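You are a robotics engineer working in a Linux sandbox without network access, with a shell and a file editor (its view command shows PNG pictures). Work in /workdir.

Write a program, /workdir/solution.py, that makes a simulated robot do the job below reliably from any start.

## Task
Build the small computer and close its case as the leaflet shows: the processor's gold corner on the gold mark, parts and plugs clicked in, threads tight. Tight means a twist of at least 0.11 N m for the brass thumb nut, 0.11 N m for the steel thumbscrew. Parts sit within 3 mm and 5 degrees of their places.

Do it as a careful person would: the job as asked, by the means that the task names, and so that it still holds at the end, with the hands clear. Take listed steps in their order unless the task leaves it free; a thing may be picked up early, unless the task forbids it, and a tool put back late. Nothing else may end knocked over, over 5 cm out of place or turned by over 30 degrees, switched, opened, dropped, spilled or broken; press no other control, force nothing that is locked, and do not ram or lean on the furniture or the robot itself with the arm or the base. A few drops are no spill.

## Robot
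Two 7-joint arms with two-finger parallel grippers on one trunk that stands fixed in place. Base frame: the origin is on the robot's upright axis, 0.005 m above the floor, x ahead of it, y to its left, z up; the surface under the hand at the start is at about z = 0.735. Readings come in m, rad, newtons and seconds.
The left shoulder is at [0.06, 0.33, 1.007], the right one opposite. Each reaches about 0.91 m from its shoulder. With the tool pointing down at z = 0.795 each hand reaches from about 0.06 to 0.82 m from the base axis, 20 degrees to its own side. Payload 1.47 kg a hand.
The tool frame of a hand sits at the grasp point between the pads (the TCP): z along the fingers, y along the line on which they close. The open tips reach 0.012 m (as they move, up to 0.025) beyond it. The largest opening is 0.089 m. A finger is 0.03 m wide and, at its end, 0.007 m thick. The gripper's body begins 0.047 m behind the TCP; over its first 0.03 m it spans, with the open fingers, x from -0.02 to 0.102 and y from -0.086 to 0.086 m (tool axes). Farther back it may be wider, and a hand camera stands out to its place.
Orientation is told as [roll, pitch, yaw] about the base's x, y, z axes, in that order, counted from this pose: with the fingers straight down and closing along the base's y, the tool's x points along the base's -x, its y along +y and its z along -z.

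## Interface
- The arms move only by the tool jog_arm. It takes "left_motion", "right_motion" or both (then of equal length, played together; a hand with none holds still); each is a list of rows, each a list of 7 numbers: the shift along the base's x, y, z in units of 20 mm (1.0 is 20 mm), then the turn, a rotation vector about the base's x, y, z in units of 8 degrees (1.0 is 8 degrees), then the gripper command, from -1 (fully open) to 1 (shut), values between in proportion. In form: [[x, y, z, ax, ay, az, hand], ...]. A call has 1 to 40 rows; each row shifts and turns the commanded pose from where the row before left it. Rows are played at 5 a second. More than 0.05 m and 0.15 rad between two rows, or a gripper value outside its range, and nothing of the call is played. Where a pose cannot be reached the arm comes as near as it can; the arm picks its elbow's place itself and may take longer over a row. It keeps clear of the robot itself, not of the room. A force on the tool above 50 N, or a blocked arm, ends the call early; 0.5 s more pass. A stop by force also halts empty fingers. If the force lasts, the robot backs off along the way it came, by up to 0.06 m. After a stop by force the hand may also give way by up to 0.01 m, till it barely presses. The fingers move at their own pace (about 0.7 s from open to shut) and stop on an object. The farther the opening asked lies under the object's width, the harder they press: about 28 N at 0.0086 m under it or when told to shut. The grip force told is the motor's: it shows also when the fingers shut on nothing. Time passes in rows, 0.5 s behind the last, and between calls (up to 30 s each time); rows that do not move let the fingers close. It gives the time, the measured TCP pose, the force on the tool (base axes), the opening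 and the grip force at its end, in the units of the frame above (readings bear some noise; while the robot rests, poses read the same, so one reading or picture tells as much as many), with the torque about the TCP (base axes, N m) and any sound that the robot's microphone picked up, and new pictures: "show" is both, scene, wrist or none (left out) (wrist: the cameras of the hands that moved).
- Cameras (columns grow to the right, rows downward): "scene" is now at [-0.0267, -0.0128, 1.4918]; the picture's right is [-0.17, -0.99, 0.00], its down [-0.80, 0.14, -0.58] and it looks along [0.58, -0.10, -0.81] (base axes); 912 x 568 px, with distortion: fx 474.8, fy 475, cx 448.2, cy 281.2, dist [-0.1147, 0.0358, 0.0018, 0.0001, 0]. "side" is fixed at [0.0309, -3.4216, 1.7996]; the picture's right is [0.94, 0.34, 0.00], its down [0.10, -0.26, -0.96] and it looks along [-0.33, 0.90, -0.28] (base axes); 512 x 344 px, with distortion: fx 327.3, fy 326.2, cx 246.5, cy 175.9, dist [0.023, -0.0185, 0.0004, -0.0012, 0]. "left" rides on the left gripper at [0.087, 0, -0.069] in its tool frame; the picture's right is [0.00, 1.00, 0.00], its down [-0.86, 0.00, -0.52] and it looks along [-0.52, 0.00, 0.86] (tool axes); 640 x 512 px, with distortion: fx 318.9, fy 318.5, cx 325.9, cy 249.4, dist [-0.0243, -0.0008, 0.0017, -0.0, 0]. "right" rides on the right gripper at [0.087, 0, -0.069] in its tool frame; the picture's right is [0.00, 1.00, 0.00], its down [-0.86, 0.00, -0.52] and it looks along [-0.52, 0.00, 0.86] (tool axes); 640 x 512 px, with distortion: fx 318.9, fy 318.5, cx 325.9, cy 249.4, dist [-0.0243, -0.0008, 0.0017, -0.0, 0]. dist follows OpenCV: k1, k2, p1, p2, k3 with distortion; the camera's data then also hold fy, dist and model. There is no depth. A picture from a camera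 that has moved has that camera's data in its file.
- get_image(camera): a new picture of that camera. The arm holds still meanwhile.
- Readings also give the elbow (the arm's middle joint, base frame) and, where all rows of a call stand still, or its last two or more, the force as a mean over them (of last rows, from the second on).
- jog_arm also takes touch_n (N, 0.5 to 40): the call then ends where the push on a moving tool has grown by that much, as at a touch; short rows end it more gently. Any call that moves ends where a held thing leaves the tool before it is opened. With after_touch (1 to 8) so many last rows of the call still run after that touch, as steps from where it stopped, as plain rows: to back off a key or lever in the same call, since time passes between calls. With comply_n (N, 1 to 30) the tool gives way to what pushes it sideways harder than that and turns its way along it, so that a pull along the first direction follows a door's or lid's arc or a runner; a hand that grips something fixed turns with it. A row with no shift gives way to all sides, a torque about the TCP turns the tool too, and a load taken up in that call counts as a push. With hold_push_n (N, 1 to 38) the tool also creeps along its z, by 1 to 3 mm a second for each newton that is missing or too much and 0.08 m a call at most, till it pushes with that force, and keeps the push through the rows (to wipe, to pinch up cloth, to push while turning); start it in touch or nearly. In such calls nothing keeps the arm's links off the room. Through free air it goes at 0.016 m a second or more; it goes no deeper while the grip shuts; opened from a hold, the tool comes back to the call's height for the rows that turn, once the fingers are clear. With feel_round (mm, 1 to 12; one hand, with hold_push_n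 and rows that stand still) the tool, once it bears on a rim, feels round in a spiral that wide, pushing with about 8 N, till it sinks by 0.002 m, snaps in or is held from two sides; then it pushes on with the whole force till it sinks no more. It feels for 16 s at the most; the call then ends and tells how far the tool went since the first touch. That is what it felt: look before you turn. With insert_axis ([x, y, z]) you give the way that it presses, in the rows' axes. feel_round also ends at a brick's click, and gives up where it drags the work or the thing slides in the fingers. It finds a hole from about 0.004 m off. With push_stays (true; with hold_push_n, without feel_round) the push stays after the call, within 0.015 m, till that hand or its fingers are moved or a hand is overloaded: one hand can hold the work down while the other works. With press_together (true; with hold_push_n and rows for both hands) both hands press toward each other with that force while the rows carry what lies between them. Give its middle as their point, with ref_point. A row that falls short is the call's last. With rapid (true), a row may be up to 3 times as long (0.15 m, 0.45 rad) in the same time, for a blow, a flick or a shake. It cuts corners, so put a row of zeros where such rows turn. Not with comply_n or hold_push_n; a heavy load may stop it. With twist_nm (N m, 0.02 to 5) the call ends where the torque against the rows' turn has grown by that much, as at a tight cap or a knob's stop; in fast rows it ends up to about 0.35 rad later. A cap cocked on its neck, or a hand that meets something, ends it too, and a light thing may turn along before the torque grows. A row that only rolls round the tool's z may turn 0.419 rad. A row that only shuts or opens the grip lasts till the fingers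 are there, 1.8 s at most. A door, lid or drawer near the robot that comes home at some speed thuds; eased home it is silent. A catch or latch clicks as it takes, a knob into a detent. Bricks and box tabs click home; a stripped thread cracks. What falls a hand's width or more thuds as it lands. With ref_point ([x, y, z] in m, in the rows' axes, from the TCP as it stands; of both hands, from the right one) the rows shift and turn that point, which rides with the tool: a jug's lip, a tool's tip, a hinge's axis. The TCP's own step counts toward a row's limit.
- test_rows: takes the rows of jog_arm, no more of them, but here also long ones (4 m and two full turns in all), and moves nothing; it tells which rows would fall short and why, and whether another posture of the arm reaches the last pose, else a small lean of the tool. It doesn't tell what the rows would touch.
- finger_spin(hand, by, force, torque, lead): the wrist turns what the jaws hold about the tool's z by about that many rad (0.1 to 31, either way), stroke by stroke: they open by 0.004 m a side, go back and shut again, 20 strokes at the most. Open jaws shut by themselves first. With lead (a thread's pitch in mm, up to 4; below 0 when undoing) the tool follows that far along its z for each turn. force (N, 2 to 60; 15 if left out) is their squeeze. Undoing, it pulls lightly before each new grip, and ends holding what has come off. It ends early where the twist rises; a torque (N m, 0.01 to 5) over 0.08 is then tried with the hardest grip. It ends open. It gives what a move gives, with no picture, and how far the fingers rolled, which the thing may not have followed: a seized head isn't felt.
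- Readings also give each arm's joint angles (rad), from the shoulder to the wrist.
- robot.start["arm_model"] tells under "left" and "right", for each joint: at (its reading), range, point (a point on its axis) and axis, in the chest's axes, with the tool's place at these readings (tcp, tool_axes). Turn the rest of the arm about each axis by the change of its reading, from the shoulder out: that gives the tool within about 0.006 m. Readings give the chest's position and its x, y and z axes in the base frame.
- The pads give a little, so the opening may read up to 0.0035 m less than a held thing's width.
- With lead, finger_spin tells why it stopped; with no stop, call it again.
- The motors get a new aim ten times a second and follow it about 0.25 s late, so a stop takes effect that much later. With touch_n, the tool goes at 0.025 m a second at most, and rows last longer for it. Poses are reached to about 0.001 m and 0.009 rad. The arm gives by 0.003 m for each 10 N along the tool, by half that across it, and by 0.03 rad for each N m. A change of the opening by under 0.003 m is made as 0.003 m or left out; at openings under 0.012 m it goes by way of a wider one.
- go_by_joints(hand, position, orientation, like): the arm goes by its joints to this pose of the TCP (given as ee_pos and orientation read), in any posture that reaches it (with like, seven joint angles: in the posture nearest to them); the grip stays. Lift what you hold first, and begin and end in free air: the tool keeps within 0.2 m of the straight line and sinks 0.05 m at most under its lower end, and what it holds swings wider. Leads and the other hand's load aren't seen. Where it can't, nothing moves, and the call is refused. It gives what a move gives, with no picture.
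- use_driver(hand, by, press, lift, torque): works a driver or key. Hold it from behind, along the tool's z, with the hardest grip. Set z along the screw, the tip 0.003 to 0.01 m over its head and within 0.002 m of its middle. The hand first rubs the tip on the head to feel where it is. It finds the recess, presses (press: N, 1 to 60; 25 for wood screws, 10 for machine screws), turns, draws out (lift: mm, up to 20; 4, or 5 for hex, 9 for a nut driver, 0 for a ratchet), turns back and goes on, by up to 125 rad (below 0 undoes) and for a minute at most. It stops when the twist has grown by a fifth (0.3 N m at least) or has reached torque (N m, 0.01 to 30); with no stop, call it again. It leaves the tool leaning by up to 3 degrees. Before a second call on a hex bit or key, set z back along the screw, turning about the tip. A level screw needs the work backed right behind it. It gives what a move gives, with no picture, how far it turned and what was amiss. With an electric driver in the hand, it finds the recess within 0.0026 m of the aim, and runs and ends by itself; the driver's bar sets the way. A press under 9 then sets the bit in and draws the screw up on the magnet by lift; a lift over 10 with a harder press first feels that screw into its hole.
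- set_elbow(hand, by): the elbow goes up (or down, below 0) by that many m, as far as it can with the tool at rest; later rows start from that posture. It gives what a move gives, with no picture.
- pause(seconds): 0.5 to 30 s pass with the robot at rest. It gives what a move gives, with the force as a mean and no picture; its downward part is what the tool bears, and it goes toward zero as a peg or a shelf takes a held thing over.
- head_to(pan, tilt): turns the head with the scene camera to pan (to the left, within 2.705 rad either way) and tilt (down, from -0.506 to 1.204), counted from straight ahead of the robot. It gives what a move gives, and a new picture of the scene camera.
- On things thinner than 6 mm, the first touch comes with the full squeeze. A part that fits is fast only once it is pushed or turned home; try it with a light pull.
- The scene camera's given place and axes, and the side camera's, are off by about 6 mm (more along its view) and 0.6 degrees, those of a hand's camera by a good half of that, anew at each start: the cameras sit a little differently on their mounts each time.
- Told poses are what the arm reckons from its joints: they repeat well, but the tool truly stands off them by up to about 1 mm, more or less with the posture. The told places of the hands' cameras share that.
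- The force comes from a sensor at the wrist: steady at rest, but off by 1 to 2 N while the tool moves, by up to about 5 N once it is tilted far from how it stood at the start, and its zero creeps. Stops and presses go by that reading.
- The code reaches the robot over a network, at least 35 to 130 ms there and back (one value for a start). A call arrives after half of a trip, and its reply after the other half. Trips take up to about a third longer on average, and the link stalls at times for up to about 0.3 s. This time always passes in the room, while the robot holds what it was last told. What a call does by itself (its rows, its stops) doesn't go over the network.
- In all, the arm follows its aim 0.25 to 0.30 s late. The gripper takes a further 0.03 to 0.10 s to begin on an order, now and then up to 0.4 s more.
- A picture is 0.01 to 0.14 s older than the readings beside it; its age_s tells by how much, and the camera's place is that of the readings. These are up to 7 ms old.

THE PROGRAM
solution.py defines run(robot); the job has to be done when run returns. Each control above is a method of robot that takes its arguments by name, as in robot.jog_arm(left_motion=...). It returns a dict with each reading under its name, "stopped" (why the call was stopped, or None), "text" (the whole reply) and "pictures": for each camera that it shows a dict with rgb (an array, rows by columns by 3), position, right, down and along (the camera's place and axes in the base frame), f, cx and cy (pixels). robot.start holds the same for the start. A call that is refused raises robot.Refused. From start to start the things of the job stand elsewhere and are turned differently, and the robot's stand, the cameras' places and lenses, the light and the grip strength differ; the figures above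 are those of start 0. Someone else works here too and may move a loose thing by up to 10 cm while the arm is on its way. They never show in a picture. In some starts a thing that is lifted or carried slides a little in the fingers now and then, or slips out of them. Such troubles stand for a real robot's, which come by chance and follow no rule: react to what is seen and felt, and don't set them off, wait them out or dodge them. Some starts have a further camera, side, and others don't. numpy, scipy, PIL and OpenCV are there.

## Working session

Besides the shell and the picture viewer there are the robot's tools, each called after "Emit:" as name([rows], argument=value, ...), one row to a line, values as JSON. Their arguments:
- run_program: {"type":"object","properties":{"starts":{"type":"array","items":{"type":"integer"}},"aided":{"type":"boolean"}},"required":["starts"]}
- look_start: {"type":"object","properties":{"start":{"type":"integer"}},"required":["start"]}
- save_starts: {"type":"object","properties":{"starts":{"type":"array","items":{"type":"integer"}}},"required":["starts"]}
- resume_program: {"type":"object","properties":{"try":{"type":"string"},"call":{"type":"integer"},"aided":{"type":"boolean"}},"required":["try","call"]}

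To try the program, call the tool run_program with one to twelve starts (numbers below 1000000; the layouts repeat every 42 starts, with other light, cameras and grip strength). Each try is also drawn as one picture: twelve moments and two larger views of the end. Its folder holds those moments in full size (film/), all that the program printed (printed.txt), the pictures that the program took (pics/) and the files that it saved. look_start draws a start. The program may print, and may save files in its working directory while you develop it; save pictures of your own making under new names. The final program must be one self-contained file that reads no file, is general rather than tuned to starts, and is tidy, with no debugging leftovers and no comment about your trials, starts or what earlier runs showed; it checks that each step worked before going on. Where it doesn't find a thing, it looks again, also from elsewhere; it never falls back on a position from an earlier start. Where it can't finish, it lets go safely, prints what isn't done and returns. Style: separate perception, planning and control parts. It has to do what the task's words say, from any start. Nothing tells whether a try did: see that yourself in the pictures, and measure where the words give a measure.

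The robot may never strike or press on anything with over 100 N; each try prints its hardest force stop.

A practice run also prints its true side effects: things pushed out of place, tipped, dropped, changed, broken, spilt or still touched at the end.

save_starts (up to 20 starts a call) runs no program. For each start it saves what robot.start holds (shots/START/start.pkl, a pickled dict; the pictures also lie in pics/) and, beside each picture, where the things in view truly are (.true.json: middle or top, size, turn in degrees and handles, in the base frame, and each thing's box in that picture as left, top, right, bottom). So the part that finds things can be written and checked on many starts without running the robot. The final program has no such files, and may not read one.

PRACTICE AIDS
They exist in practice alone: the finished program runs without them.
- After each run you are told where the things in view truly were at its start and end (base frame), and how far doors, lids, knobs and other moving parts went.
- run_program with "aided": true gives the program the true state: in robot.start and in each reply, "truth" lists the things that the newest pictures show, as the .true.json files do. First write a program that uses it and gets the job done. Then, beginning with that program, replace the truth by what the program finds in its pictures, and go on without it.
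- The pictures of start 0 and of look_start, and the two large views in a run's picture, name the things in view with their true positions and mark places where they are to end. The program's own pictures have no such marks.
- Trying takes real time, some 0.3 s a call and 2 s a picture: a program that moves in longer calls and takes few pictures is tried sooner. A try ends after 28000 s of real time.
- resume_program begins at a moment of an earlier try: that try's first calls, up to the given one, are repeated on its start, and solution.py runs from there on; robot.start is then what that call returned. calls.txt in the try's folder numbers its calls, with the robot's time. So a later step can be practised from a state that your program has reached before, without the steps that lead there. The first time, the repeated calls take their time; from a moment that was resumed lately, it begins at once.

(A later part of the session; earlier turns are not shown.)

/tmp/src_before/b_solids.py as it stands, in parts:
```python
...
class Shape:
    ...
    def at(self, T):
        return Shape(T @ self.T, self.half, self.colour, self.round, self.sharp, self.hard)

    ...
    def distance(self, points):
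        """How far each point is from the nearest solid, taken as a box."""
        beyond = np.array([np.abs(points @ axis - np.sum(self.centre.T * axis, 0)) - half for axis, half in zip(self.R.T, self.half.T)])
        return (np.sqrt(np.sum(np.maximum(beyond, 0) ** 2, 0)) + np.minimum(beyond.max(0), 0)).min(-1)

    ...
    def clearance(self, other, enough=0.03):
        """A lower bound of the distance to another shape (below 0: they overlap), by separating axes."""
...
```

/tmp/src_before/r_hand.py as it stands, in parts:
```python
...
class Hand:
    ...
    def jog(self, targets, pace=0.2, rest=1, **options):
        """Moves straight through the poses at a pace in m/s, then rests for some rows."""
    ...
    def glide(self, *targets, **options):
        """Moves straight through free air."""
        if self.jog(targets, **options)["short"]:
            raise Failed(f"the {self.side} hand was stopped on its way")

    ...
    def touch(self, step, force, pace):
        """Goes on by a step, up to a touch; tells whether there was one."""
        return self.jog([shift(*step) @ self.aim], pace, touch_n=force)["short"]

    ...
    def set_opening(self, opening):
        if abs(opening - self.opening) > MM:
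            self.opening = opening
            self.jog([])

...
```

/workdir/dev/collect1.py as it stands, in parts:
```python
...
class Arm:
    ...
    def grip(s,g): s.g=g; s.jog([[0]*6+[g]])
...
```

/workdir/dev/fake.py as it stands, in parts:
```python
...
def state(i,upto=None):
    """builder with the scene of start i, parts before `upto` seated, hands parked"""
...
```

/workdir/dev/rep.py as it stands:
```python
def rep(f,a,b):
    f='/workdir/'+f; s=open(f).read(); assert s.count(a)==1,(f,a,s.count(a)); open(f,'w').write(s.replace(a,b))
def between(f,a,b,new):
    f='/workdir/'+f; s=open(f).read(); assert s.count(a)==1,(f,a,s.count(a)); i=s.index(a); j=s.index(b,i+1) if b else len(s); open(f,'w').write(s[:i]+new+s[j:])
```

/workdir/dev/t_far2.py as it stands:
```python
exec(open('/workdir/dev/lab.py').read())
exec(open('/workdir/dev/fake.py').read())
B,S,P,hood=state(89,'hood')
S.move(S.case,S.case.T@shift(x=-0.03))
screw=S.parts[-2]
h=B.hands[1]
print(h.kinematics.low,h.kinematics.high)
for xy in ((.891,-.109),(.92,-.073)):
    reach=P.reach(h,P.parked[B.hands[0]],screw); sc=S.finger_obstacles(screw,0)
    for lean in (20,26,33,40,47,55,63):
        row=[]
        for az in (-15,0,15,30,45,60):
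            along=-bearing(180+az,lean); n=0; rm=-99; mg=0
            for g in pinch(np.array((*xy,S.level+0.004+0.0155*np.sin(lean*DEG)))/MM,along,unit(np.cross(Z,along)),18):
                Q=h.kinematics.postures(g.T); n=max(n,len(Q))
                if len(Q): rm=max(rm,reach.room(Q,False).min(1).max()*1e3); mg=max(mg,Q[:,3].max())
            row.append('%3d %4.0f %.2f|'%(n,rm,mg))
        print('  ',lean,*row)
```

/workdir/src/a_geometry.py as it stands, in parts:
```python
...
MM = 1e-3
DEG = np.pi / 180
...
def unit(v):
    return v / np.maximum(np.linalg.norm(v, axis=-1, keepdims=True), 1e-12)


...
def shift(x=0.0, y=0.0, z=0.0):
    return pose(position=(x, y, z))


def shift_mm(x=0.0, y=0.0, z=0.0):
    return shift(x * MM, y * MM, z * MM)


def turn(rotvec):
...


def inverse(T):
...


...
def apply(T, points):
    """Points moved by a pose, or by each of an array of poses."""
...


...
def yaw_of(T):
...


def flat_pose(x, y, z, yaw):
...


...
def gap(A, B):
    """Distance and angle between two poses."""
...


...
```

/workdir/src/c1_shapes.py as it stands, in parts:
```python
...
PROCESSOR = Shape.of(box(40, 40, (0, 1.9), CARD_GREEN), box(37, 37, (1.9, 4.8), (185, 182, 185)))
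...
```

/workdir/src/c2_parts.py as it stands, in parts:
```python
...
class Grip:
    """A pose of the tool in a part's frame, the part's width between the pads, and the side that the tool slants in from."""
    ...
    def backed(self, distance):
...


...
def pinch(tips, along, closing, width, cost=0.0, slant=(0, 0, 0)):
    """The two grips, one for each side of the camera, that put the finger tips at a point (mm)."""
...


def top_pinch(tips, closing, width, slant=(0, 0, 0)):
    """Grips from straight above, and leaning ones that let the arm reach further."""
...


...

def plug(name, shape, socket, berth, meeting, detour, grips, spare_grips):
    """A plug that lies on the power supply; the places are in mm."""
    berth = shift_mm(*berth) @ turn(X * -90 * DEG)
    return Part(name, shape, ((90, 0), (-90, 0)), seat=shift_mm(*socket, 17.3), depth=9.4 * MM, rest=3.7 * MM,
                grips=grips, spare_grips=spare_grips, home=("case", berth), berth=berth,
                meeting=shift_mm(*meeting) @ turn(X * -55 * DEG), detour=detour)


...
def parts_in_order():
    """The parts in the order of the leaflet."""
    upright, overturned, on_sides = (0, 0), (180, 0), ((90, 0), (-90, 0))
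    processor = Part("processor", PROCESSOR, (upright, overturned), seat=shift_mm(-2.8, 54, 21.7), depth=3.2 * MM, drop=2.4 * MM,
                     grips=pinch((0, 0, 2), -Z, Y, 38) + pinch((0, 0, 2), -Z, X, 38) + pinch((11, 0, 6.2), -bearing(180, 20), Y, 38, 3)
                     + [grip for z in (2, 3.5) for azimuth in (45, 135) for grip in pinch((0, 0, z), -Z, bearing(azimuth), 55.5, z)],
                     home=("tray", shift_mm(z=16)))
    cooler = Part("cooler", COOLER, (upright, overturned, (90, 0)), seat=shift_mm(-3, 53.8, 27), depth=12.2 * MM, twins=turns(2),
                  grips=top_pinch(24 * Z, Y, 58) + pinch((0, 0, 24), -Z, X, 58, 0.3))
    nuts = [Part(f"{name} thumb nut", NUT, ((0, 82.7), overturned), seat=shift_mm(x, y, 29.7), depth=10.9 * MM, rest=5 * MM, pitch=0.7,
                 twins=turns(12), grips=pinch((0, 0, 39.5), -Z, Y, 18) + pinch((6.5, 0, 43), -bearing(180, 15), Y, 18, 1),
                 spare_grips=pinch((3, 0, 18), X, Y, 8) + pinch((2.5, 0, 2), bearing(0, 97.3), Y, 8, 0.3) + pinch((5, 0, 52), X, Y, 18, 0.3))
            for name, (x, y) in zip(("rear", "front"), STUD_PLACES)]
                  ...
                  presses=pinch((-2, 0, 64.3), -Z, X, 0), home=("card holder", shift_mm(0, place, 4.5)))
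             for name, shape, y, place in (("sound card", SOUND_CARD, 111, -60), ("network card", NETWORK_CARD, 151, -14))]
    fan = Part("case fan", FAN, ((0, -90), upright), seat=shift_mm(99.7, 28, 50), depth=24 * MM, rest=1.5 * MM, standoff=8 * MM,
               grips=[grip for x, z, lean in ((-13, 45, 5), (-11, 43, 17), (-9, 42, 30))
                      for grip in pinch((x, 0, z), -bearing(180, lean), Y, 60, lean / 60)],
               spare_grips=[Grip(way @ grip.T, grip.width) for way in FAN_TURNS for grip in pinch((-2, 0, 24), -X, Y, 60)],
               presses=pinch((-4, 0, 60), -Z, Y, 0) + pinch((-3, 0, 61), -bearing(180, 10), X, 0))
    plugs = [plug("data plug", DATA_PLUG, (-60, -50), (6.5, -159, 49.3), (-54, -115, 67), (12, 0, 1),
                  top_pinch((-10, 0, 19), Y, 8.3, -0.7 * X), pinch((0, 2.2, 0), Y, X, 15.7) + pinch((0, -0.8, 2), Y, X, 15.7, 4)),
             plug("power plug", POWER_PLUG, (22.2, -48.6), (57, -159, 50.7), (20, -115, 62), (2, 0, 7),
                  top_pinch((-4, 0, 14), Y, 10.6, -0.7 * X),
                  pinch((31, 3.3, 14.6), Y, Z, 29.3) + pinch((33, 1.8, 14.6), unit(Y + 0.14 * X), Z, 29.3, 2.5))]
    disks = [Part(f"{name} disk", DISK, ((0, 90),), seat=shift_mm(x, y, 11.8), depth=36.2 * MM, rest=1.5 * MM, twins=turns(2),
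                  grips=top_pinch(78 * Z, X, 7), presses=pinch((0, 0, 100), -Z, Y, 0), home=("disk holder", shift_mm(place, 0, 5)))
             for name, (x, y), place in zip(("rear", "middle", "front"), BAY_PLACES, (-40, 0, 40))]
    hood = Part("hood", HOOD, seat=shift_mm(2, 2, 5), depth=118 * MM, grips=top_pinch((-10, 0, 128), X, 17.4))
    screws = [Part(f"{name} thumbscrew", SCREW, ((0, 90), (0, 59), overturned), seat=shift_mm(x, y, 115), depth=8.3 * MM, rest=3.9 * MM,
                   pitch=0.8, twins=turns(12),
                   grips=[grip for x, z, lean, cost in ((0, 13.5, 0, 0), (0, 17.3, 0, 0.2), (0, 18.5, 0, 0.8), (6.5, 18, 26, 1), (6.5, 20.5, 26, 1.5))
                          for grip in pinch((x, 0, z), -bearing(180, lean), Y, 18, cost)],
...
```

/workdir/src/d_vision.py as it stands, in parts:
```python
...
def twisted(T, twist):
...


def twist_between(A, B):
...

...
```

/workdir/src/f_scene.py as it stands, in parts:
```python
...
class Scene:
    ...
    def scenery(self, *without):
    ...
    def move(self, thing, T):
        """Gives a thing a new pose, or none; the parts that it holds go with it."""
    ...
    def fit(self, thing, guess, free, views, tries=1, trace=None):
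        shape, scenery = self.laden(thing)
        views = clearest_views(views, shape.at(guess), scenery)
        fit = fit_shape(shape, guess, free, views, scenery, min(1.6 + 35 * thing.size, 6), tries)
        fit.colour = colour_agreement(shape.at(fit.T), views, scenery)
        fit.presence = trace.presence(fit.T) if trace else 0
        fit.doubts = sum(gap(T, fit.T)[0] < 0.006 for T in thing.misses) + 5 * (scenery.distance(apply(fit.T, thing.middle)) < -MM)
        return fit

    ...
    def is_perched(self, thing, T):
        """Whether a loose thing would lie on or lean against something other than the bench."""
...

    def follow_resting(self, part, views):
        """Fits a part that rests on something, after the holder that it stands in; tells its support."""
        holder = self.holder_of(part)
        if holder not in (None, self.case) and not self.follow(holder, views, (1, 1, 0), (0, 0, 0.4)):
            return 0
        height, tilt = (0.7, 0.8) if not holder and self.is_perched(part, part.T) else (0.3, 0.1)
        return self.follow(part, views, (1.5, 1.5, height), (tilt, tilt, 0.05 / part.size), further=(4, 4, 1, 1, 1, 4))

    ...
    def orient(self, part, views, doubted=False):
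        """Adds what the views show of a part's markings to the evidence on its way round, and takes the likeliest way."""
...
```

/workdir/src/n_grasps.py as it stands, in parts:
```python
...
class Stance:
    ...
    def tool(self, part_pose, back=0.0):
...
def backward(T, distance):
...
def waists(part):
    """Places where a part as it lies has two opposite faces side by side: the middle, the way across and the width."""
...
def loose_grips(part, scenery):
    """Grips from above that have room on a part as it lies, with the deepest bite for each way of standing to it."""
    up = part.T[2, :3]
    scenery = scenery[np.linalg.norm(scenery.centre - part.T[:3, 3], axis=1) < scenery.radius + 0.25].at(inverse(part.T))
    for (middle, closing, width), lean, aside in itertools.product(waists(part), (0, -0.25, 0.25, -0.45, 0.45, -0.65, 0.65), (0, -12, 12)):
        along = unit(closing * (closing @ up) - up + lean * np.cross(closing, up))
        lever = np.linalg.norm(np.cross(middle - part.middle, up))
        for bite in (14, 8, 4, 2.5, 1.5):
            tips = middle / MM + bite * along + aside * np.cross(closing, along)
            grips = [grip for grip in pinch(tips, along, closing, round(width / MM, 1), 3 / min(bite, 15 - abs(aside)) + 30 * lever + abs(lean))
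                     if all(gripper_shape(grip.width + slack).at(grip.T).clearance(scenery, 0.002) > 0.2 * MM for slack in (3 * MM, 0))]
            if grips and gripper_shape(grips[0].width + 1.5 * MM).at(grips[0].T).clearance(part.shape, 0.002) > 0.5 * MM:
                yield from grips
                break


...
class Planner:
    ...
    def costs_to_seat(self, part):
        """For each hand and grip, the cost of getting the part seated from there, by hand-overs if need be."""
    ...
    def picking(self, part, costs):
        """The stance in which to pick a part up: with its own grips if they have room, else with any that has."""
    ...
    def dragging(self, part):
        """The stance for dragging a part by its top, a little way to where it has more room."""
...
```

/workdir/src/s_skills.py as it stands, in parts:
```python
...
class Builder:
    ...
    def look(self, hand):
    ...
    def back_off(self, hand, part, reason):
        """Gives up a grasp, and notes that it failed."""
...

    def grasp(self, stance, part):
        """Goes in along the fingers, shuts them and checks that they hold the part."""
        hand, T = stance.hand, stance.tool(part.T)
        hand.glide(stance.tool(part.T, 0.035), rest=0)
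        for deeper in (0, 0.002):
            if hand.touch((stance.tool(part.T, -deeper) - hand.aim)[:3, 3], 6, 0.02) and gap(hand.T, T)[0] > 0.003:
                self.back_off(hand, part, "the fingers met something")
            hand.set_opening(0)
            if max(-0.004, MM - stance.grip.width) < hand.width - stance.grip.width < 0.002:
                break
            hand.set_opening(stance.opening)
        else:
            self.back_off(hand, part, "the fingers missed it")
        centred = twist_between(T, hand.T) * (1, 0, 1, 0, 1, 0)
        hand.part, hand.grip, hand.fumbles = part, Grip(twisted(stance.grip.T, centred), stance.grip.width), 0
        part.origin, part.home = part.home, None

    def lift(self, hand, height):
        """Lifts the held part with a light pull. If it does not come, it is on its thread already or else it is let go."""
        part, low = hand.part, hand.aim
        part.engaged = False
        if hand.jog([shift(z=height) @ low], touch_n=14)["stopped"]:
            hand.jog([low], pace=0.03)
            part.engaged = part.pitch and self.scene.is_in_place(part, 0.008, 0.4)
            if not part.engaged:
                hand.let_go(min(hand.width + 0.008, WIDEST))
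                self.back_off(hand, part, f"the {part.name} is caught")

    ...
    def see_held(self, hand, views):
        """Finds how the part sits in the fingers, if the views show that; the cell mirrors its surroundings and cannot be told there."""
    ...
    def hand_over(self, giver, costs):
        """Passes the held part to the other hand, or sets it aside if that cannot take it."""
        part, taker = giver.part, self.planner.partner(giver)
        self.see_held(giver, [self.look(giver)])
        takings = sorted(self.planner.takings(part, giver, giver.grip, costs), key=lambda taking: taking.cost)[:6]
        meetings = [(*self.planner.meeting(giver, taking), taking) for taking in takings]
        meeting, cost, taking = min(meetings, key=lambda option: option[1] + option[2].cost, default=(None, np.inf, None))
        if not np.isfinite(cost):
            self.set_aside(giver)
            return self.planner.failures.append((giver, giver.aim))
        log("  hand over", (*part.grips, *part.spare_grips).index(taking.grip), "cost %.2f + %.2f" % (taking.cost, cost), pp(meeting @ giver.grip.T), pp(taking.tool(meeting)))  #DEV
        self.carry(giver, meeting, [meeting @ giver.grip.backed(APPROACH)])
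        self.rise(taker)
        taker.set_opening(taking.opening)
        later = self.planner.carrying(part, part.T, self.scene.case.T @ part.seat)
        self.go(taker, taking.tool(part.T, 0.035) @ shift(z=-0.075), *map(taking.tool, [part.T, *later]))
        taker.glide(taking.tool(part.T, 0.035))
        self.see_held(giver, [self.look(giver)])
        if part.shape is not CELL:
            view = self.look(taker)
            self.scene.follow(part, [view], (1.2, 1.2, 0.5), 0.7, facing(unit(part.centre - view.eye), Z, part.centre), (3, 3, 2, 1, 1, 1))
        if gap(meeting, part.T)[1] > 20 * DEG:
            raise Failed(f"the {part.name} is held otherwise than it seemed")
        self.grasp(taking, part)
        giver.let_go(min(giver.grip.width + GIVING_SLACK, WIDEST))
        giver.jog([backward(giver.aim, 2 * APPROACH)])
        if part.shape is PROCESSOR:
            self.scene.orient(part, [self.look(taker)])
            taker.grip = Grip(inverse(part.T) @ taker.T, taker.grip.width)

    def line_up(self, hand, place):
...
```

```bash
cd /workdir && export OMP_NUM_THREADS=1; python3 dev/t_far2.py 2>&1 | tail -16; cat src/m_paths.py | sed -n 1,80p; cat src/k_kinematics.py | sed -n 1,90p
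```

```text
      #2 t=5.0 R go_  p [ 400. -430. 1130.] err [0. 0. 0.] F [0. 0. 0.] w 88.8   q [-0.22 -0.39 -0.05  1.96 -0.02  1.57 -0.27]
[-3.05 -2.02 -3.05 -0.05 -3.05 -1.66 -3.05] [3.05 2.06 3.05 2.85 3.05 3.11 3.05]
   20   0  -99 0.00|   0  -99 0.00|   0  -99 0.00|   0  -99 0.00|   0  -99 0.00|   0  -99 0.00|
   26   0  -99 0.00|   0  -99 0.00|   0  -99 0.00|   0  -99 0.00|   0  -99 0.00|   0  -99 0.00|
   33   0  -99 0.00|   0  -99 0.00|   0  -99 0.00|   0  -99 0.00|   0  -99 0.00|   0  -99 0.00|
   40   0  -99 0.00|  54   -3 0.75|  65   -4 0.82|  52    3 0.75|   0  -99 0.00|   0  -99 0.00|
   47  56  -12 0.70|  84  -22 0.93|  82  -23 0.98|  74  -13 0.93|  49   -6 0.69|   0  -99 0.00|
   55  63  -18 0.86| 118  -29 1.03| 111  -22 1.05| 100  -22 1.02|  68  -19 0.86|   0  -99 0.00|
   63  84  -29 0.93| 174  -30 1.06| 335  -36 1.04| 173  -33 1.06|  83  -30 0.93|   0  -99 0.00|
   20   0  -99 0.00|   0  -99 0.00|   0  -99 0.00|   0  -99 0.00|   0  -99 0.00|   0  -99 0.00|
   26   0  -99 0.00|   0  -99 0.00|   0  -99 0.00|   0  -99 0.00|   0  -99 0.00|   0  -99 0.00|
   33   0  -99 0.00|   0  -99 0.00|   0  -99 0.00|   0  -99 0.00|   0  -99 0.00|   0  -99 0.00|
   40   0  -99 0.00|   0  -99 0.00|   0  -99 0.00|   0  -99 0.00|   0  -99 0.00|   0  -99 0.00|
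   47   0  -99 0.00|   0  -99 0.00|   0  -99 0.00|   0  -99 0.00|   0  -99 0.00|   0  -99 0.00|
   55   0  -99 0.00|   0  -99 0.00|   0  -99 0.00|   0  -99 0.00|   0  -99 0.00|   0  -99 0.00|
   63   0  -99 0.00|   0  -99 0.00|   0  -99 0.00|   0  -99 0.00|   0  -99 0.00|   0  -99 0.00|
HAND_BALLS = np.array([(0, side * y, z, r) for side in (-1, 1)
                       for y, z, r in ((0.015, 0.005, 0.025), (0.04, -0.005, 0.025), (0.06, -0.055, 0.03))]
                      + [(0, 0, -0.09, 0.055), (0.094, 0, -0.082, 0.025)])
SHOULDER_BALLS = (0, 0.11), (0.14, 0.06)  # depth under the shoulder and radius
FOLLOW_LIMIT = 1.0  # rad that a joint may turn while the tool goes straight from one pose to the next
BACKHAND_COST = 1.3  # of working with the wrist bent backward: the way there and back is a wide, high swing
LOADED_SWAY = 0.07  # rad that a loaded tool may stray from the shortest turn; beyond that the robot picks a way of its own


class Reach:
    """Postures and joint paths of one arm that keep off the obstacles and off the other arm's balls."""

    def __init__(self, kinematics, obstacles, other_balls=None, load=None):
        self.kinematics, self.obstacles, self.other_balls = kinematics, obstacles, other_balls
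        self.loaded = load is not None
        self.most_sway = LOADED_SWAY if self.loaded else np.pi
        self.hand_balls = HAND_BALLS if load is None else np.vstack([HAND_BALLS, np.c_[load.corners(), np.full(8, 0.005)]])

    def balls(self, joints):
        """Places (postures by balls) and radii of the balls of the arm, then of the hand and its load."""
        tools, places = self.kinematics.forward(joints)
        return (np.concatenate([places, apply(tools, self.hand_balls[:, :3])], 1),
                np.r_[self.kinematics.ball_radii, self.hand_balls[:, 3]])

    def room(self, joints, with_hand=True):
        """The clearance of each ball in each posture; without the hand, that counts against the robot itself only."""
        places, radii = self.balls(joints)
        arm, room = len(self.kinematics.ball_radii), np.ones(places.shape[:2])
        count = len(radii) if with_hand else arm
        room[:, :count] = self.obstacles.distance(places[:, :count])
        for depth, radius in SHOULDER_BALLS:
            room[:, arm:] = np.minimum(room[:, arm:], np.linalg.norm(places[:, arm:] - self.kinematics.shoulder + depth * Z, axis=2) - radius)
        if self.other_balls is not None:
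            others, other_radii = self.other_balls
            apart = cdist(places.reshape(-1, 3), others.reshape(-1, 3)) - np.tile(other_radii, len(others))
            room = np.minimum(room, apart.min(1).reshape(room.shape))
        return room - radii

    def hand_room(self, T):
        """The clearance of the hand and its load at a tool pose, or at each of an array of them."""
        return (self.obstacles.distance(apply(T, self.hand_balls[:, :3])) - self.hand_balls[:, 3]).min(-1)

    def above(self, T):
        """The tool pose, raised until the hand and its load are clear of the obstacles."""
        poses = np.array([shift(z=height) @ T for height in np.arange(0, 0.25, 0.01)])
        room = self.hand_room(poses)
        return poses[np.argmax(room > min(0.02, room.max() - 0.003))]

    def strain(self, joints):
        """How awkward each posture is."""
        swivel = self.kinematics.swivel(self.kinematics.forward(joints)[1])
        return (0.5 * swivel ** 2 + 0.06 * joints[:, 2] ** 2 + 0.04 * joints[:, 4] ** 2
                + 32 * np.maximum(0, 0.25 - self.kinematics.margin(joints)) ** 2
                + 3 * np.maximum(0, 0.8 - joints[:, 3]) + 2 * np.maximum(0, 0.35 - np.abs(joints[:, 5])))

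    def posture(self, poses, near=None, pull=0.05, backhand=BACKHAND_COST):
        """The best posture at the first pose from which the tool can go straight through the others, and its cost."""
        costs, later = 0, None
        for T in reversed(poses):
            joints = self.kinematics.postures(T)
            if not len(joints):
                return None, np.inf
            own = self.strain(joints)
            keep = np.argsort(own)[:70]
            joints, room = joints[keep], self.room(joints[keep], with_hand=False).min(1)
            own = np.where(room > 0.005, own[keep] / len(poses) + 1500 * np.maximum(0, 0.045 - room) ** 2, np.inf)
            if later is not None:
                change = np.abs(joints[:, None] - later).max(2)
                own += (costs + np.where(change < FOLLOW_LIMIT, change ** 2, np.inf)).min(1)
            costs, later = own, joints
        costs = costs + backhand * (later[:, 5] < 0)
        if near is not None:
            costs += pull * np.abs(later - near).max(1) + (0.3 + 2 * self.loaded) * (later[:, 5] * near[5] < 0)
        return later[costs.argmin()], costs.min()

    def passable(self, start, end):
        """Whether the straight way between two postures is free."""
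        room = self.room(np.linspace(start, end, 4 + int(np.abs(end - start).max() / 0.08)))
        return np.all(room > np.minimum(0.025, room[[0, -1]].min(0) - 0.004))

# ======================================================================================
# Planning: postures, paths, grasps and viewpoints
# ======================================================================================

TIGHTEST_FOLD = 2.85  # of the elbow: beyond it the wrist meets the arm's own foot
JOINT_STIFFNESS = np.array((1200, 1200, 800, 800, 800, 640, 640))
TOOL_GIVE = np.diag((0.17 * MM, 0.17 * MM, 0.3 * MM, 0.028, 0.028, 0.028))


class Kinematics:
    """Closed-form kinematics of one arm, built from the model that the robot tells."""

    def __init__(self, model, chest):
        self.at = np.array(model["at"])
        self.low, self.high = np.array(model["range"]).T
        self.high[3] = TIGHTEST_FOLD
        self.points = apply(chest, model["point"])
        self.axes = unit(np.array(model["axis"]) @ chest[:3, :3].T)
        tool_axes = Rotation.from_matrix(np.array(model["tool_axes"]).T).as_matrix()
        self.tool = chest @ pose(tool_axes, model["tcp"])
        shoulder, upper, elbow, wrist, flange = self.points[[0, 2, 3, 4, 6]]
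        hinge, ahead, across = self.axes[3], self.axes[4] * np.sign(self.axes[4] @ (wrist - elbow)), self.axes[5]
        balls = [(2, elbow, 0.06), (4, wrist, 0.055), (1, shoulder - 0.07 * self.axes[1], 0.065),
                 (2, (shoulder + upper) / 2, 0.065), (3, elbow + 0.095 * hinge, 0.06),
                 (3, wrist - 0.27 * ahead + 0.07 * hinge, 0.055), (4, wrist + 0.035 * across, 0.055),
                 (4, wrist - 0.085 * ahead + 0.035 * across, 0.05), (5, wrist - 0.02 * across, 0.055),
                 (5, flange - self.axes[6] * ((flange - wrist) @ self.axes[6]), 0.055), (5, flange, 0.05)]
        balls += [(3, wrist - back * ahead, 0.055) for back in (0.12, 0.18, 0.25)]
        self.ball_links, self.ball_places, self.ball_radii = (np.array(column) for column in zip(*balls))
        self.shoulder = shoulder

    def forward(self, joints):
        """Tool poses and the places of the balls that stand for the arm, for an array of postures."""
        angles = np.atleast_2d(joints) - self.at
        T, places = np.eye(4), np.zeros((len(angles), len(self.ball_links), 3))
        for link, (axis, point, angle) in enumerate(zip(self.axes, self.points, angles.T)):
            step = np.tile(np.eye(4), (len(angles), 1, 1))
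            step[:, :3, :3] = axis_rotations(axis, angle)
            step[:, :3, 3] = point - step[:, :3, :3] @ point
            T = T @ step
            places[:, self.ball_links == link] = apply(T, self.ball_places[self.ball_links == link])
        return T @ self.tool, places

    def give(self, joints):
        """How far the tool is shifted and turned by each newton that pushes on it."""
        T, *nudged = self.forward(joints + 1e-4 * np.eye(8, 7, -1))[0]
        J = np.array([step_between(T, other) for other in nudged]).T / 1e-4
        return (J / JOINT_STIFFNESS @ J.T + TOOL_GIVE)[:, :3]

    @staticmethod
    def _two_turns(first, second, v, w, branch):
        """Angles a, b with rot(first, a) rot(second, b) v = w for square axes (NaN if none)."""
        along_first, along_second = w @ first, v @ second
        with np.errstate(invalid="ignore"):
            across = branch * np.sqrt(np.sum(v * v, -1) - along_first ** 2 - along_second ** 2 + 1e-9)
        middle = np.outer(along_first, first) + np.outer(along_second, second) \
            + np.outer(across, np.cross(first, second))
        return angle_about(first, middle, w), angle_about(second, v, middle)

    def postures(self, T, count=150):
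        """All postures within the joints' ranges that reach T, sampled along the last joint."""
        S, E, W, F = self.points[[0, 3, 4, 6]]
        a = self.axes
        t7 = np.tile(np.linspace(self.low[6], self.high[6], count) - self.at[6], 4)
        wrist_branch, shoulder_branch = np.repeat([[1, 1, -1, -1], [1, -1, 1, -1]], count, axis=1)
        G = T @ inverse(self.tool)
        R6 = G[:3, :3] @ axis_rotations(a[6], -t7)
        reach = S - apply(G, F) - R6 @ (W - F)
        upper, fore = np.linalg.norm(S - E), np.linalg.norm(W - E)
        bend = angle_about(a[3], S - E, W - E)
        with np.errstate(invalid="ignore"):
            t4 = np.sign(bend) * np.arccos((upper ** 2 + fore ** 2 - np.sum(reach ** 2, 1)) / (2 * upper * fore)) - bend
        t5, t6 = self._two_turns(a[4], a[5], np.einsum("nji,nj->ni", R6, reach),
                                 axis_rotations(a[3], -t4) @ (S - E) + E - W, wrist_branch)
        R3 = R6 @ axis_rotations(a[5], -t6) @ axis_rotations(a[4], -t5) @ axis_rotations(a[3], -t4)
        t1, t2 = self._two_turns(a[0], a[1], np.tile(a[2], (len(t7), 1)), R3 @ a[2], shoulder_branch)
        t3 = angle_about(a[2], a[1], axis_rotations(a[1], -t2) @ axis_rotations(a[0], -t1) @ R3 @ a[1])
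        middle = (self.low + self.high) / 2
        joints = middle + wrap(np.stack([t1, t2, t3, t4, t5, t6, t7], 1) + self.at - middle)
        return joints[self.margin(joints) > 0]

    def margin(self, joints):
        """How far each posture is from the nearest end of a joint's range."""
        return np.minimum(joints - self.low, self.high - joints).min(-1)

    def swivel(self, places):
        """How far the elbow is swung from straight up, about the line from shoulder to wrist."""
        elbow, line = places[:, 0] - self.shoulder, unit(places[:, 1] - self.shoulder)
        side = unit(np.cross(Z, line))
        return np.arctan2(np.sum(elbow * side, 1), np.sum(elbow * np.cross(line, side), 1))
```

```bash
cd /workdir && cat > /tmp/e1.py <<'E'
exec(open('/workdir/dev/rep.py').read())
rep('src/c2_parts.py','''depth=3.2 * MM, drop=2.4 * MM,
                     grips=pinch((0, 0, 2), -Z, Y, 38) + pinch((0, 0, 2), -Z, X, 38) +''','''depth=3.2 * MM, drop=4 * MM,
                     grips=pinch((0, 0, 1.1), -Z, Y, 38) + pinch((0, 0, 1.1), -Z, X, 38) +''')
rep('src/c2_parts.py','''def plug(name, shape, socket, berth, meeting, detour, grips, spare_grips):''','''def plug(name, shape, socket, berth, meeting, detour, **ways_to_hold):''')
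rep('src/c2_parts.py','''                grips=grips, spare_grips=spare_grips, home=("case", berth), berth=berth,
                meeting=shift_mm(*meeting) @ turn(X * -55 * DEG), detour=detour)''','''                home=("case", berth), berth=berth, meeting=shift_mm(*meeting) @ turn(X * -55 * DEG), detour=detour, **ways_to_hold)''')
rep('src/c2_parts.py','''                  top_pinch((-10, 0, 19), Y, 8.3, -0.7 * X), pinch((0, 2.2, 0), Y, X, 15.7) + pinch((0, -0.8, 2), Y, X, 15.7, 4)),''','''                  grips=top_pinch((-10, 0, 19), Y, 8.3, -0.7 * X),
                  spare_grips=pinch((0, 2.2, 0), Y, X, 15.7) + pinch((0, -0.8, 2), Y, X, 15.7, 4)),''')
rep('src/c2_parts.py','''                  top_pinch((-4, 0, 14), Y, 10.6, -0.7 * X),
                  pinch((31, 3.3, 14.6), Y, Z, 29.3) + pinch((33, 1.8, 14.6), unit(Y + 0.14 * X), Z, 29.3, 2.5))]''','''                  grips=top_pinch((-4, 0, 14), Y, 10.6, -0.7 * X), presses=pinch((-21, 0, 29.3), -Z, Y, 0),
                  spare_grips=pinch((31, 3.3, 14.6), Y, Z, 29.3) + pinch((33, 1.8, 14.6), unit(Y + 0.14 * X), Z, 29.3, 2.5))]''')
between('src/s_skills.py','    def grasp(self, stance, part):','    def lift(self, hand, height):','''    def grasp(self, stance, part, bite=0.0):
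        """Goes in along the fingers, shuts them and checks that they hold the part. If not, it may lie a little deeper."""
        hand = stance.hand
        hand.glide(stance.tool(part.T, 0.035), rest=0)
        for deeper in (bite, bite + 0.002):
            T = stance.tool(part.T, -deeper)
            if hand.touch((T - hand.aim)[:3, 3], 6, 0.02) and gap(hand.T, T)[0] > 0.003 + deeper:
                self.back_off(hand, part, "the fingers met something")
            hand.set_opening(0)
            if max(-0.004, MM - stance.grip.width) < hand.width - stance.grip.width < 0.0025:
                break
            if hand.width < MM:
                hand.jog([backward(hand.aim, 0.003)])
            hand.set_opening(stance.opening)
        else:
            self.back_off(hand, part, "the fingers missed it")
        centred = twist_between(T, hand.T) * (1, 0, 1, 0, 1, 0)
        hand.part, hand.grip, hand.fumbles = part, Grip(twisted(stance.grip.T, centred), stance.grip.width), 0
        part.origin, part.home = part.home, None

''')
rep('src/s_skills.py','''        self.grasp(taking, part)
''','''        self.grasp(taking, part, bite=MM * (part.shape is PROCESSOR))
''')
rep('src/s_skills.py','''            self.scene.orient(part, [self.look(taker)])
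            taker.grip = Grip(inverse(part.T) @ taker.T, taker.grip.width)
''','''            self.see_held(taker, [self.look(taker)])
''')
rep('src/f_scene.py','''        fit.doubts = sum(gap(T, fit.T)[0] < 0.006 for T in thing.misses) + 5 * (scenery.distance(apply(fit.T, thing.middle)) < -MM)
''','''        buried = scenery.distance(apply(fit.T, thing.middle)) < -MM
        fit.doubts = sum(gap(T, fit.T)[0] < 0.006 for T in thing.misses) + 5 * buried + 3 * self.lacks_support(thing, fit.T)
''')
rep('src/f_scene.py','''    def follow_resting(self, part, views):''','''    def lacks_support(self, thing, T):
        """Whether a part with no lead to hang on would be perched where there is nothing to bear it."""
        return (thing in self.parts and thing.meeting is None and self.is_perched(thing, T)
                and thing.shape.at(T).clearance(self.scenery(thing, self.bench), 0.005) > 0.004)

    def follow_resting(self, part, views):''')
E
python3 /tmp/e1.py && cat dev/rep.py && grep -n "^FLOOR\|^BENCH \|^LEAFLET\|^CASE_BULK\|^WALLS" src/c1_shapes.py | cut -c1-220; cat dev/t_proc.py | cut -c1-200
```

```text
def rep(f,a,b):
    f='/workdir/'+f; s=open(f).read(); assert s.count(a)==1,(f,a,s.count(a)); open(f,'w').write(s.replace(a,b))
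def between(f,a,b,new):
    f='/workdir/'+f; s=open(f).read(); assert s.count(a)==1,(f,a,s.count(a)); i=s.index(a); j=s.index(b,i+1) if b else len(s); open(f,'w').write(s[:i]+new+s[j:])
95:CASE_BULK = Shape.of(box(235, (-172, 175), (0, 50), GREY), box((83, 117), (-168, 172), (0, 122), GREY),
97:BENCH = Shape.of(box((0, 710), (-1247, 0), (-30, 0), BENCH_BLUE))
98:WALLS = Shape.of(box(4000, (22, 500), (-700, 1500), WHITE), box((720, 1200), 4000, (-700, 1500), WHITE))
100:LEAFLET = Shape.of(moved(turn(Y * 30 * DEG), box((0, 2), 420, (0, 297), WHITE)),
102:FLOOR = Shape.of(box(9000, 9000, (-20, 0), (150, 140, 115), sharp=False))
import glob,re,sys
for f in sorted(glob.glob('/workdir/runs/0*/log.txt')):
    L=[re.sub(r'\s+',' ',l).replace('[ ','[') for l in open(f)]
    try: a=next(i for i,l in enumerate(L) if l.startswith('PART processor'))
    except StopIteration: continue
    t=[re.search(r'touch \[[^]]*\]',l).group(0) for l in L[:a] if l.startswith('calibrate') and 'touch' in l][-1:]
    tf=[re.search(r'([LR]) jog.*F \[\S+ \S+ (\S+) ?\]',l).groups() for l in L[:a] if 'TOUCH' in l]
    out=[]; 
    for l in L[a+1:]:
        if l.startswith('PART') or 'set aside' in l: break
        if ' pick ' in l: out.append(' '.join(l.split()[1:3]))
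        m=re.search(r'jog p .*err \[\S+ \S+ (\S+) ?\] F \[\S+ \S+ (\S+) ?\] w (\S+)',l)
        if m and out and "_n': 6" in prev: out.append('close e%s F%s w%s'%m.groups())
        m=re.search(r'follow processor.*moved \[\S+ \S+ (\S+) (\S+) (\S+)',l)
        if m: out.append('z%s(%s %s)'%m.groups() if any('close' in o for o in out) else 'z'+m.group(1))
        m=re.search(r'down\? \[\S+ \S+ (\S+)',l)
        if m: out.append('down '+m.group(1)); break
        prev=l
    if out: print(f.split('/')[-2].replace('_start',':'),*t,*[a+b for a,b in tf],*out)
```

```bash
cd /workdir && cat dev/l.sh dev/q.sh; for s in 91 92 95; do echo == $s; awk '/^ *PART processor/{p=1} /^ *PART cooler/{p=0} p' runs/027_start$s/log.txt | grep -n "hand over\|FAILED\|  pick\|set aside\|RESULT\|Failed" | cut -c1-150; done
```

```text
#!/bin/bash
# l.sh run start from to [width]
sed -n "$3,$4p" /workdir/runs/$1_start$2/log.txt | sed 's/  */ /g; s/\[ /[/g; s/ \]/]/g; s/stopped in row [0-9]* ([a-z]* hand)://; s/touch_n/tn/' | cut -c1-${5:-150}
#!/bin/bash
# q.sh run start from to [width]: without calls and sweeps
sed -n "$3,$4p" /workdir/runs/$1_start$2/log.txt | grep -v "^ *#\|swept\|spots\|stroke\|anchor" | sed 's/  */ /g; s/\[ /[/g; s/ \]/]/g; s/<run_path>.Failed: //' | cut -c1-${5:-130}
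== 91
2:  pick right 1 cost 0.05 width 38.0 open 55.9 [ 355.4   95.1  789.1 -180.     0.     9.5]
28:  set aside [ 719.8 -381.3  788.5  180.     0.1    9.4]
54:  pick right 2 cost 1.20 width 38.0 open 55.9 [ 718.8 -382.3  773.4  180.     0.    99.9]
71:FAILED <run_path>.Failed: the fingers missed it
96:  pick right 0 cost 2.07 width 38.0 open 55.9 [ 753.1 -377.6  773.5 -180.     0.  -170.8]
111:FAILED <run_path>.Failed: the fingers missed it
135:  pick right 3 cost 3.19 width 38.0 open 55.9 [ 750.3 -357.7  773.4  180.     0.   -80.8]
150:FAILED <run_path>.Failed: the fingers missed it
169:  pick right 1 cost 5.04 width 38.0 open 55.9 [ 739.5 -361.4  773.4  180.     0.     9. ]
182:FAILED <run_path>.Failed: the fingers missed it
201:  pick right 0 cost 6.11 width 38.0 open 55.9 [ 736.1 -336.4  773.4 -180.     0.  -171.7]
214:FAILED <run_path>.Failed: the fingers missed it
244:FAILED <run_path>.Failed: the fingers have no room to take the processor
267:  pick right 2 cost 7.23 width 38.0 open 55.9 [ 704.4 -345.   770.9  179.4    1.3   98.1]
308:  RESULT processor [-0.1   0.17  0.25  0.26 -0.81  0.06]
== 92
2:  pick right 1 cost 0.04 width 38.0 open 55.9 [488.9 135.2 782.4 180.   -0.  -13.6]
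32:  set aside [ 351.9 -453.9  781.7  179.9   -0.    76.5]
63:  pick right 2 cost 2.87 width 38.0 open 55.9 [ 351.6 -454.1  766.7  180.     0.   166.6]
81:FAILED <run_path>.Failed: it slipped out of the fingers
98:  pick right 14 cost 5.96 width 40.0 open 57.9 [490.2  -8.2 775.6 164.2   0.  -13.2]
110:  hand over 1 cost 2.77 + 1.79 [610.6  53.1 893.  136.5 -77.5 134.1] [609.3 102.4 903.9  99.2  -7.8  -1.2]
130:FAILED <run_path>.Failed: the fingers missed it
135:  hand over 0 cost 2.84 + 2.44 [648.1 172.1 919.4  92.   -5.6 179.5] [ 638.4  219.   921.  -106.3   83.1  164.1]
161:FAILED <run_path>.Failed: it slipped out of the fingers
182:  pick left 14 cost 4.64 width 40.0 open 57.9 [673.2 231.1 764.4 180.    0.  -29.4]
193:  hand over 0 cost 2.81 + 2.56 [640.  218.8 929.8  90.   -2.    0.2] [638.4 171.5 930.2 -90.4  88.6  -0.7]
221:  set aside [ 352.1 -454.3  782.1  179.9    0.   114.4]
252:  pick right 0 cost 3.72 width 38.0 open 55.9 [ 350.1 -449.1  766.6 -180.     0.  -155.7]
280:FAILED <run_path>.Failed: the processor is held otherwise than it seemed
298:  set aside [ 351.2 -454.6  792.7 -179.8    0.    67.6]
329:  pick right 3 cost 4.91 width 38.0 open 55.9 [ 351.  -454.8  766.1  179.5    3.6  158. ]
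345:FAILED <run_path>.Failed: it slipped out of the fingers
363:  pick right 0 cost 0.34 width 17.4 open 35.3 [ 607.4 -379.8  893.1  180.    -0.    -5.5]
376:  pick right 14 cost 6.91 width 40.0 open 57.9 [ 723.3 -241.6  768.9  180.   -24.2  101.9]
394:  hand over 1 cost 2.77 + 1.13 [ 638.8  169.4  912.1 -178.2   77.4  -88.2] [638.4 218.5 925.3 102.6  -0.3  -0.1]
414:FAILED <run_path>.Failed: the fingers missed it
419:  hand over 1 cost 2.77 + 1.95 [ 641.5  169.4  895.3 -114.    51.9  -29.7] [634.2 218.  906.1 107.6 -34.3   0.3]
435:FAILED <run_path>.Failed: the fingers missed it
440:  hand over 1 cost 2.77 + 2.38 [ 613.7   53.6  923.7 -115.1   51.6  -31.2] [604.8 101.5 936.5 108.6 -34.2   0.3]
456:FAILED <run_path>.Failed: the fingers missed it
465:  set aside [ 737.2 -272.9  789.7 -179.7    0.    41. ]
490:  pick right 14 cost 4.67 width 40.0 open 57.9 [ 733.1 -277.3  764.4  180.     0.    40.7]
503:  hand over 1 cost 2.81 + 3.57 [ 638.6  171.3  928.8  157.9   89.1 -112.1] [ 638.4  219.1  930.5  -90.8   -0.2 -180. ]
524:FAILED <run_path>.Failed: the fingers missed it
529:  hand over 1 cost 2.77 + 3.58 [ 608.1   49.2  956.5  132.1   84.4 -138.1] [ 609.2  102.7  961.8  -93.8   -3.7 -179.7]
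553:  set aside [ 767.4  214.8  782.2 -179.9   -0.1   98.2]
575:  pick left 3 cost 2.58 width 38.0 open 55.9 [768.6 216.2 766.6 180.    0.   98. ]
588:FAILED <run_path>.Failed: the fingers missed it
607:  pick left 1 cost 2.08 width 38.0 open 55.9 [ 736.1  211.2  766.6 -180.     0.  -171.4]
638:  RESULT processor [0.07 0.09 0.18 0.21 0.25 0.05]
== 95
2:  pick right 1 cost 0.04 width 38.0 open 55.9 [409.4 165.9 779.9 180.    0.   -4.8]
25:FAILED <run_path>.Failed: the fingers missed it
43:  pick left 1 cost 0.14 width 38.0 open 55.9 [ 409.5  150.6  779.6 -178.7    0.9   -5.7]
57:FAILED <run_path>.Failed: the fingers met something
75:  pick right 0 cost 1.12 width 38.0 open 55.9 [409.3 150.1 780.1 178.3  -0.8 174.1]
90:FAILED <run_path>.Failed: the fingers missed it
109:  pick left 3 cost 1.24 width 38.0 open 55.9 [413.4 155.3 779.1 179.7   2.6 -95. ]
146:  RESULT processor [-0.32 -0.51  0.41 -0.55 -0.3  -0.13]
```

```bash
cd /workdir && a=$(grep -n "PART processor" runs/027_start92/log.txt | cut -d: -f1); for r in "116 130" "402 414" "444 456" "511 524" "536 548"; do set -- $r; dev/l.sh 027 92 $((a+$1-1)) $((a+$2-1)) 130 | grep -v "go_"; echo; done
```

```text
bash: 92
173
222
253
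372
437
506
527
548
616
680: arithmetic syntax error in expression (error token is "173
222
253
372
437
506
527
548
616
680")
bash: 92
173
222
253
372
437
506
527
548
616
680: arithmetic syntax error in expression (error token is "173
222
253
372
437
506
527
548
616
680")
bash: 92
173
222
253
372
437
506
527
548
616
680: arithmetic syntax error in expression (error token is "173
222
253
372
437
506
527
548
616
680")
bash: 92
173
222
253
372
437
506
527
548
616
680: arithmetic syntax error in expression (error token is "173
222
253
372
437
506
527
548
616
680")
bash: 92
173
222
253
372
437
506
527
548
616
680: arithmetic syntax error in expression (error token is "173
222
253
372
437
506
527
548
616
680")
```

```bash
cd /workdir && a=92; for r in "120 130" "405 414" "515 524" "538 552"; do set -- $r; dev/l.sh 027 92 $((a+$1-1)) $((a+$2-1)) 120 | grep -v "go_"; echo; done
```

```text
 orient processor [0 0 0 0] [0. 0. 0. 0.]
 follow processor near 0.79 far 0.79 c 0.87 n 258 moved [0.08 0.45 -0.44 -0.45 -0.28 -0.14]
 #166 t=329.8 L jog p [609.8 136.8 910.8] err [0.4 -0.3 -0.2] F [-0.2 -0.6 0.2] w 55.7 
 #167 t=332.5 L jog {'tn': 6} p [609.3 102.4 905.5] err [-0.1 -0.1 0.3] F [-0.3 -0.3 -0.2] w 55.7 
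 #168 t=333.8 L jog p [609.7 103.9 904.8] err [0.3 1.4 -0.4] F [-0.5 2. -1.3] w 0.0 
 #169 t=335.2 L jog p [609.9 102.3 905.8] err [0.5 -0.2 0.6] F [-0.4 -0.2 0.1] w 56.0 
 #170 t=336.3 L jog {'tn': 6} p [609.9 100.2 905.5] err [0.6 -0.4 0.7] F [-0.4 -0.2 -0.1] w 56.0 
 #171 t=337.8 L jog p [610.5 102.7 904.1] err [1.2 2.1 -0.7] F [-0.3 2.9 -0.1] w 0.0 
 #172 t=339.1 L jog p [609.3 100.2 905.1] err [-0. -0.4 0.3] F [0. -0.2 -0.2] w 56.0 
 #173 t=342.3 L jog {'tn': 7} p [610.1 155.3 914.5] err [0.6 0.5 0.6] F [-0.2 -0.3 0.] w 56.0 
FAILED <run_path>.Failed: the fingers missed it

 follow processor near 0.68 far 0.69 c 0.89 n 260 moved [-0.38 -0.54 -0.13 0.34 -0.45 0.05]
 #423 t=794.2 L jog p [638.8 253.6 932.] err [0.1 0.9 -0.1] F [0. -0.3 -0.7] w 56.0 
 #424 t=796.9 L jog {'tn': 6} p [638.6 218.5 925.2] err [-0.1 0. 0.5] F [0.4 0.1 -0.3] w 56.0 
 #425 t=798.7 L jog p [639.2 219.9 925.5] err [0.5 1.4 0.8] F [0.8 2.3 0.8] w 0.0 
 #426 t=800.2 L jog p [639.1 219.1 925.] err [0.4 0.6 0.3] F [0.1 -0.3 -0.3] w 56.0 
 #427 t=801.4 L jog {'tn': 6} p [638.9 216.8 925.1] err [0.2 0.3 0.8] F [0. 0. -0.3] w 56.0 
 #428 t=803.5 L jog p [639.3 217.9 926.8] err [0.6 1.4 2.5] F [0. 2.3 3.4] w 0.0 
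 #429 t=804.8 L jog p [639.1 217.1 924.5] err [0.4 0.6 0.2] F [0.2 0.1 -0.4] w 56.3 
 #430 t=807.9 L jog {'tn': 7} p [638.7 270.6 936.3] err [-0. 0.3 0.5] F [0.4 0. -0.4] w 56.3 
FAILED <run_path>.Failed: the fingers missed it

 follow processor near 0.12 far 0.59 c 0.87 n 215 moved [-6. 4.59 3.86 0.11 -0.21 -0.99]
 #518 t=953.3 L jog p [638. 252.8 934.2] err [0.5 0.8 0.1] F [0.2 -0.3 0.] w 55.7 
 #519 t=956.0 L jog {'tn': 6} p [637.5 216.9 930.6] err [-0.2 -0.3 0.3] F [-0.1 -0.2 0.1] w 55.7 
 #520 t=957.5 L jog p [636.9 218.7 929.3] err [-0.8 1.5 -1.] F [-0.3 2.2 -1.1] w 0.0 
 #521 t=958.9 L jog p [637.1 216.6 930.5] err [-0.6 -0.6 0.2] F [0.4 -0.4 -0.1] w 56.0 
 #522 t=960.2 L jog {'tn': 6} p [637.3 214.6 930.6] err [-0.4 -0.7 0.5] F [0.3 -0.3 -0.2] w 56.0 
 #523 t=961.5 L jog p [637.5 217.5 930.1] err [-0.2 2.2 0.] F [0. 3.1 0.6] w 0.0 
 #524 t=962.9 L jog p [637.1 215.2 930.6] err [-0.6 -0.1 0.5] F [-0.2 -0.6 -0.3] w 56.0 
 #525 t=966.0 L jog {'tn': 7} p [637.4 269.7 936.6] err [0. -0.2 0.6] F [0.1 -0.4 -0.1] w 56.0 
FAILED <run_path>.Failed: the fingers missed it

 #535 t=982.5 L jog p [609. 128.6 957.7] err [0. 0.5 -0.3] F [0.1 -0.7 -0.2] w 56.0 
 #536 t=985.2 L jog {'tn': 6} p [609.2 93.6 956.8] err [0.3 0.4 1.1] F [0. -0.3 -0.1] w 56.0 
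 #537 t=986.8 L jog p [609.9 95.5 955.5] err [1. 2.3 -0.2] F [-0.3 2.7 0.4] w 0.0 
 #538 t=988.1 L jog p [609.8 93.3 956.4] err [0.9 0.1 0.7] F [-0.3 -0.4 0.1] w 56.0 
 #539 t=989.3 L jog {'tn': 6} p [609.6 91.2 956.3] err [0.7 0. 0.7] F [0.3 -0.5 0.] w 56.0 
 #540 t=991.1 L jog p [609.6 91.4 956.1] err [0.7 0.2 0.5] F [0. -0.6 0.1] w 39.0 
 #541 t=992.3 R jog p [607.7 49.1 956.5] err [-0.4 -0.1 0.] F [0.3 0.1 0.6] w 51.5 
 #542 t=994.6 R jog p [608.5 -60.7 963.5] err [0.4 -0.2 -0.1] F [0.2 -0.2 0.4] w 51.5 
 orient processor [0. 2.5 0. 0.] [0. 2.5 0. 0.]
 follow processor near 0.45 far 0.65 c 0.77 n 307 moved [0.84 0.64 0.13 6.89 -0.76 0.05]
 orient processor [5.46 0. 0. 0.] [7.96 0. 0. 0.]
 #548 t=1003.3 L jog {'tn': 8} p [767.4 214.8 782.2] err [0.4 0.2 -0.1] F [0.3 0.2 -0.3] w 39.0 
```

```bash
cd /workdir && cat > /tmp/e2.py <<'E'
exec(open('/workdir/dev/rep.py').read())
rep('src/s_skills.py','def grasp(self, stance, part, bite=0.0):','def grasp(self, stance, part):')
rep('src/s_skills.py','for deeper in (bite, bite + 0.002):','for deeper in (0, 0.002):')
rep('src/s_skills.py','''        self.grasp(taking, part, bite=MM * (part.shape is PROCESSOR))
''','''        if part.shape is PROCESSOR:  # with nothing firm behind it, the finger tips would ride over its low edge
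            taking.grip = Grip(taking.grip.backed(-0.002), taking.grip.width)
        self.grasp(taking, part)
''')
rep('src/n_grasps.py','''    for (middle, closing, width), lean, aside in itertools.product(waists(part), (0, -0.25, 0.25, -0.45, 0.45, -0.65, 0.65), (0, -12, 12)):
''','''    leans = [0] + [side * lean for lean in (0.25, 0.45, 0.65, 0.85) for side in (-1, 1)]
    for (middle, closing, width), lean, aside in itertools.product(waists(part), leans, (0, -12, 12)):
''')
E
python3 /tmp/e2.py && cat > dev/t_far3.py <<'E'
exec(open('/workdir/dev/lab.py').read())
exec(open('/workdir/dev/fake.py').read())
log=lambda *a:None
B,S,P,hood=state(89,'hood')
S.move(S.case,S.case.T@shift(x=-0.034))
screw=S.parts[-2]; print(screw.centre,S.parts[-1].centre,S.case.T[:3,3],yaw_of(S.case.T)/DEG)
S.parts[-1].T=None
costs=P.costs_to_seat(screw); r=np.random.default_rng(0)
for y in (-0.2,-0.15,-0.11,-0.07):
    row=[]
    for x in (.83,.85,.87,.89,.91):
        screw.T=flat_pose(x,y,S.level,r.uniform(0,6.3))@screw.rests[0]
        a=P.picking(screw,costs); b=None if a else P.dragging(screw)
        row.append('%5.1f'%a.cost if a else ' drag' if b else '    -')
    print(y,*row,flush=True)
E
export OMP_NUM_THREADS=1; time python3 dev/t_far3.py
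```

```text
[ 0.82 -0.07  0.75] [ 0.5  -0.3   0.75] [ 0.59 -0.04  0.74] -7.958144992486872
-0.2   9.6   9.4  12.6     -     -
-0.15   9.0  13.1  10.4  16.7     -
-0.11  10.5  12.5   9.8     -     -
-0.07  11.7   9.5     -     -     -
real	6m55.045s
user	6m52.132s
sys	0m0.409s
```

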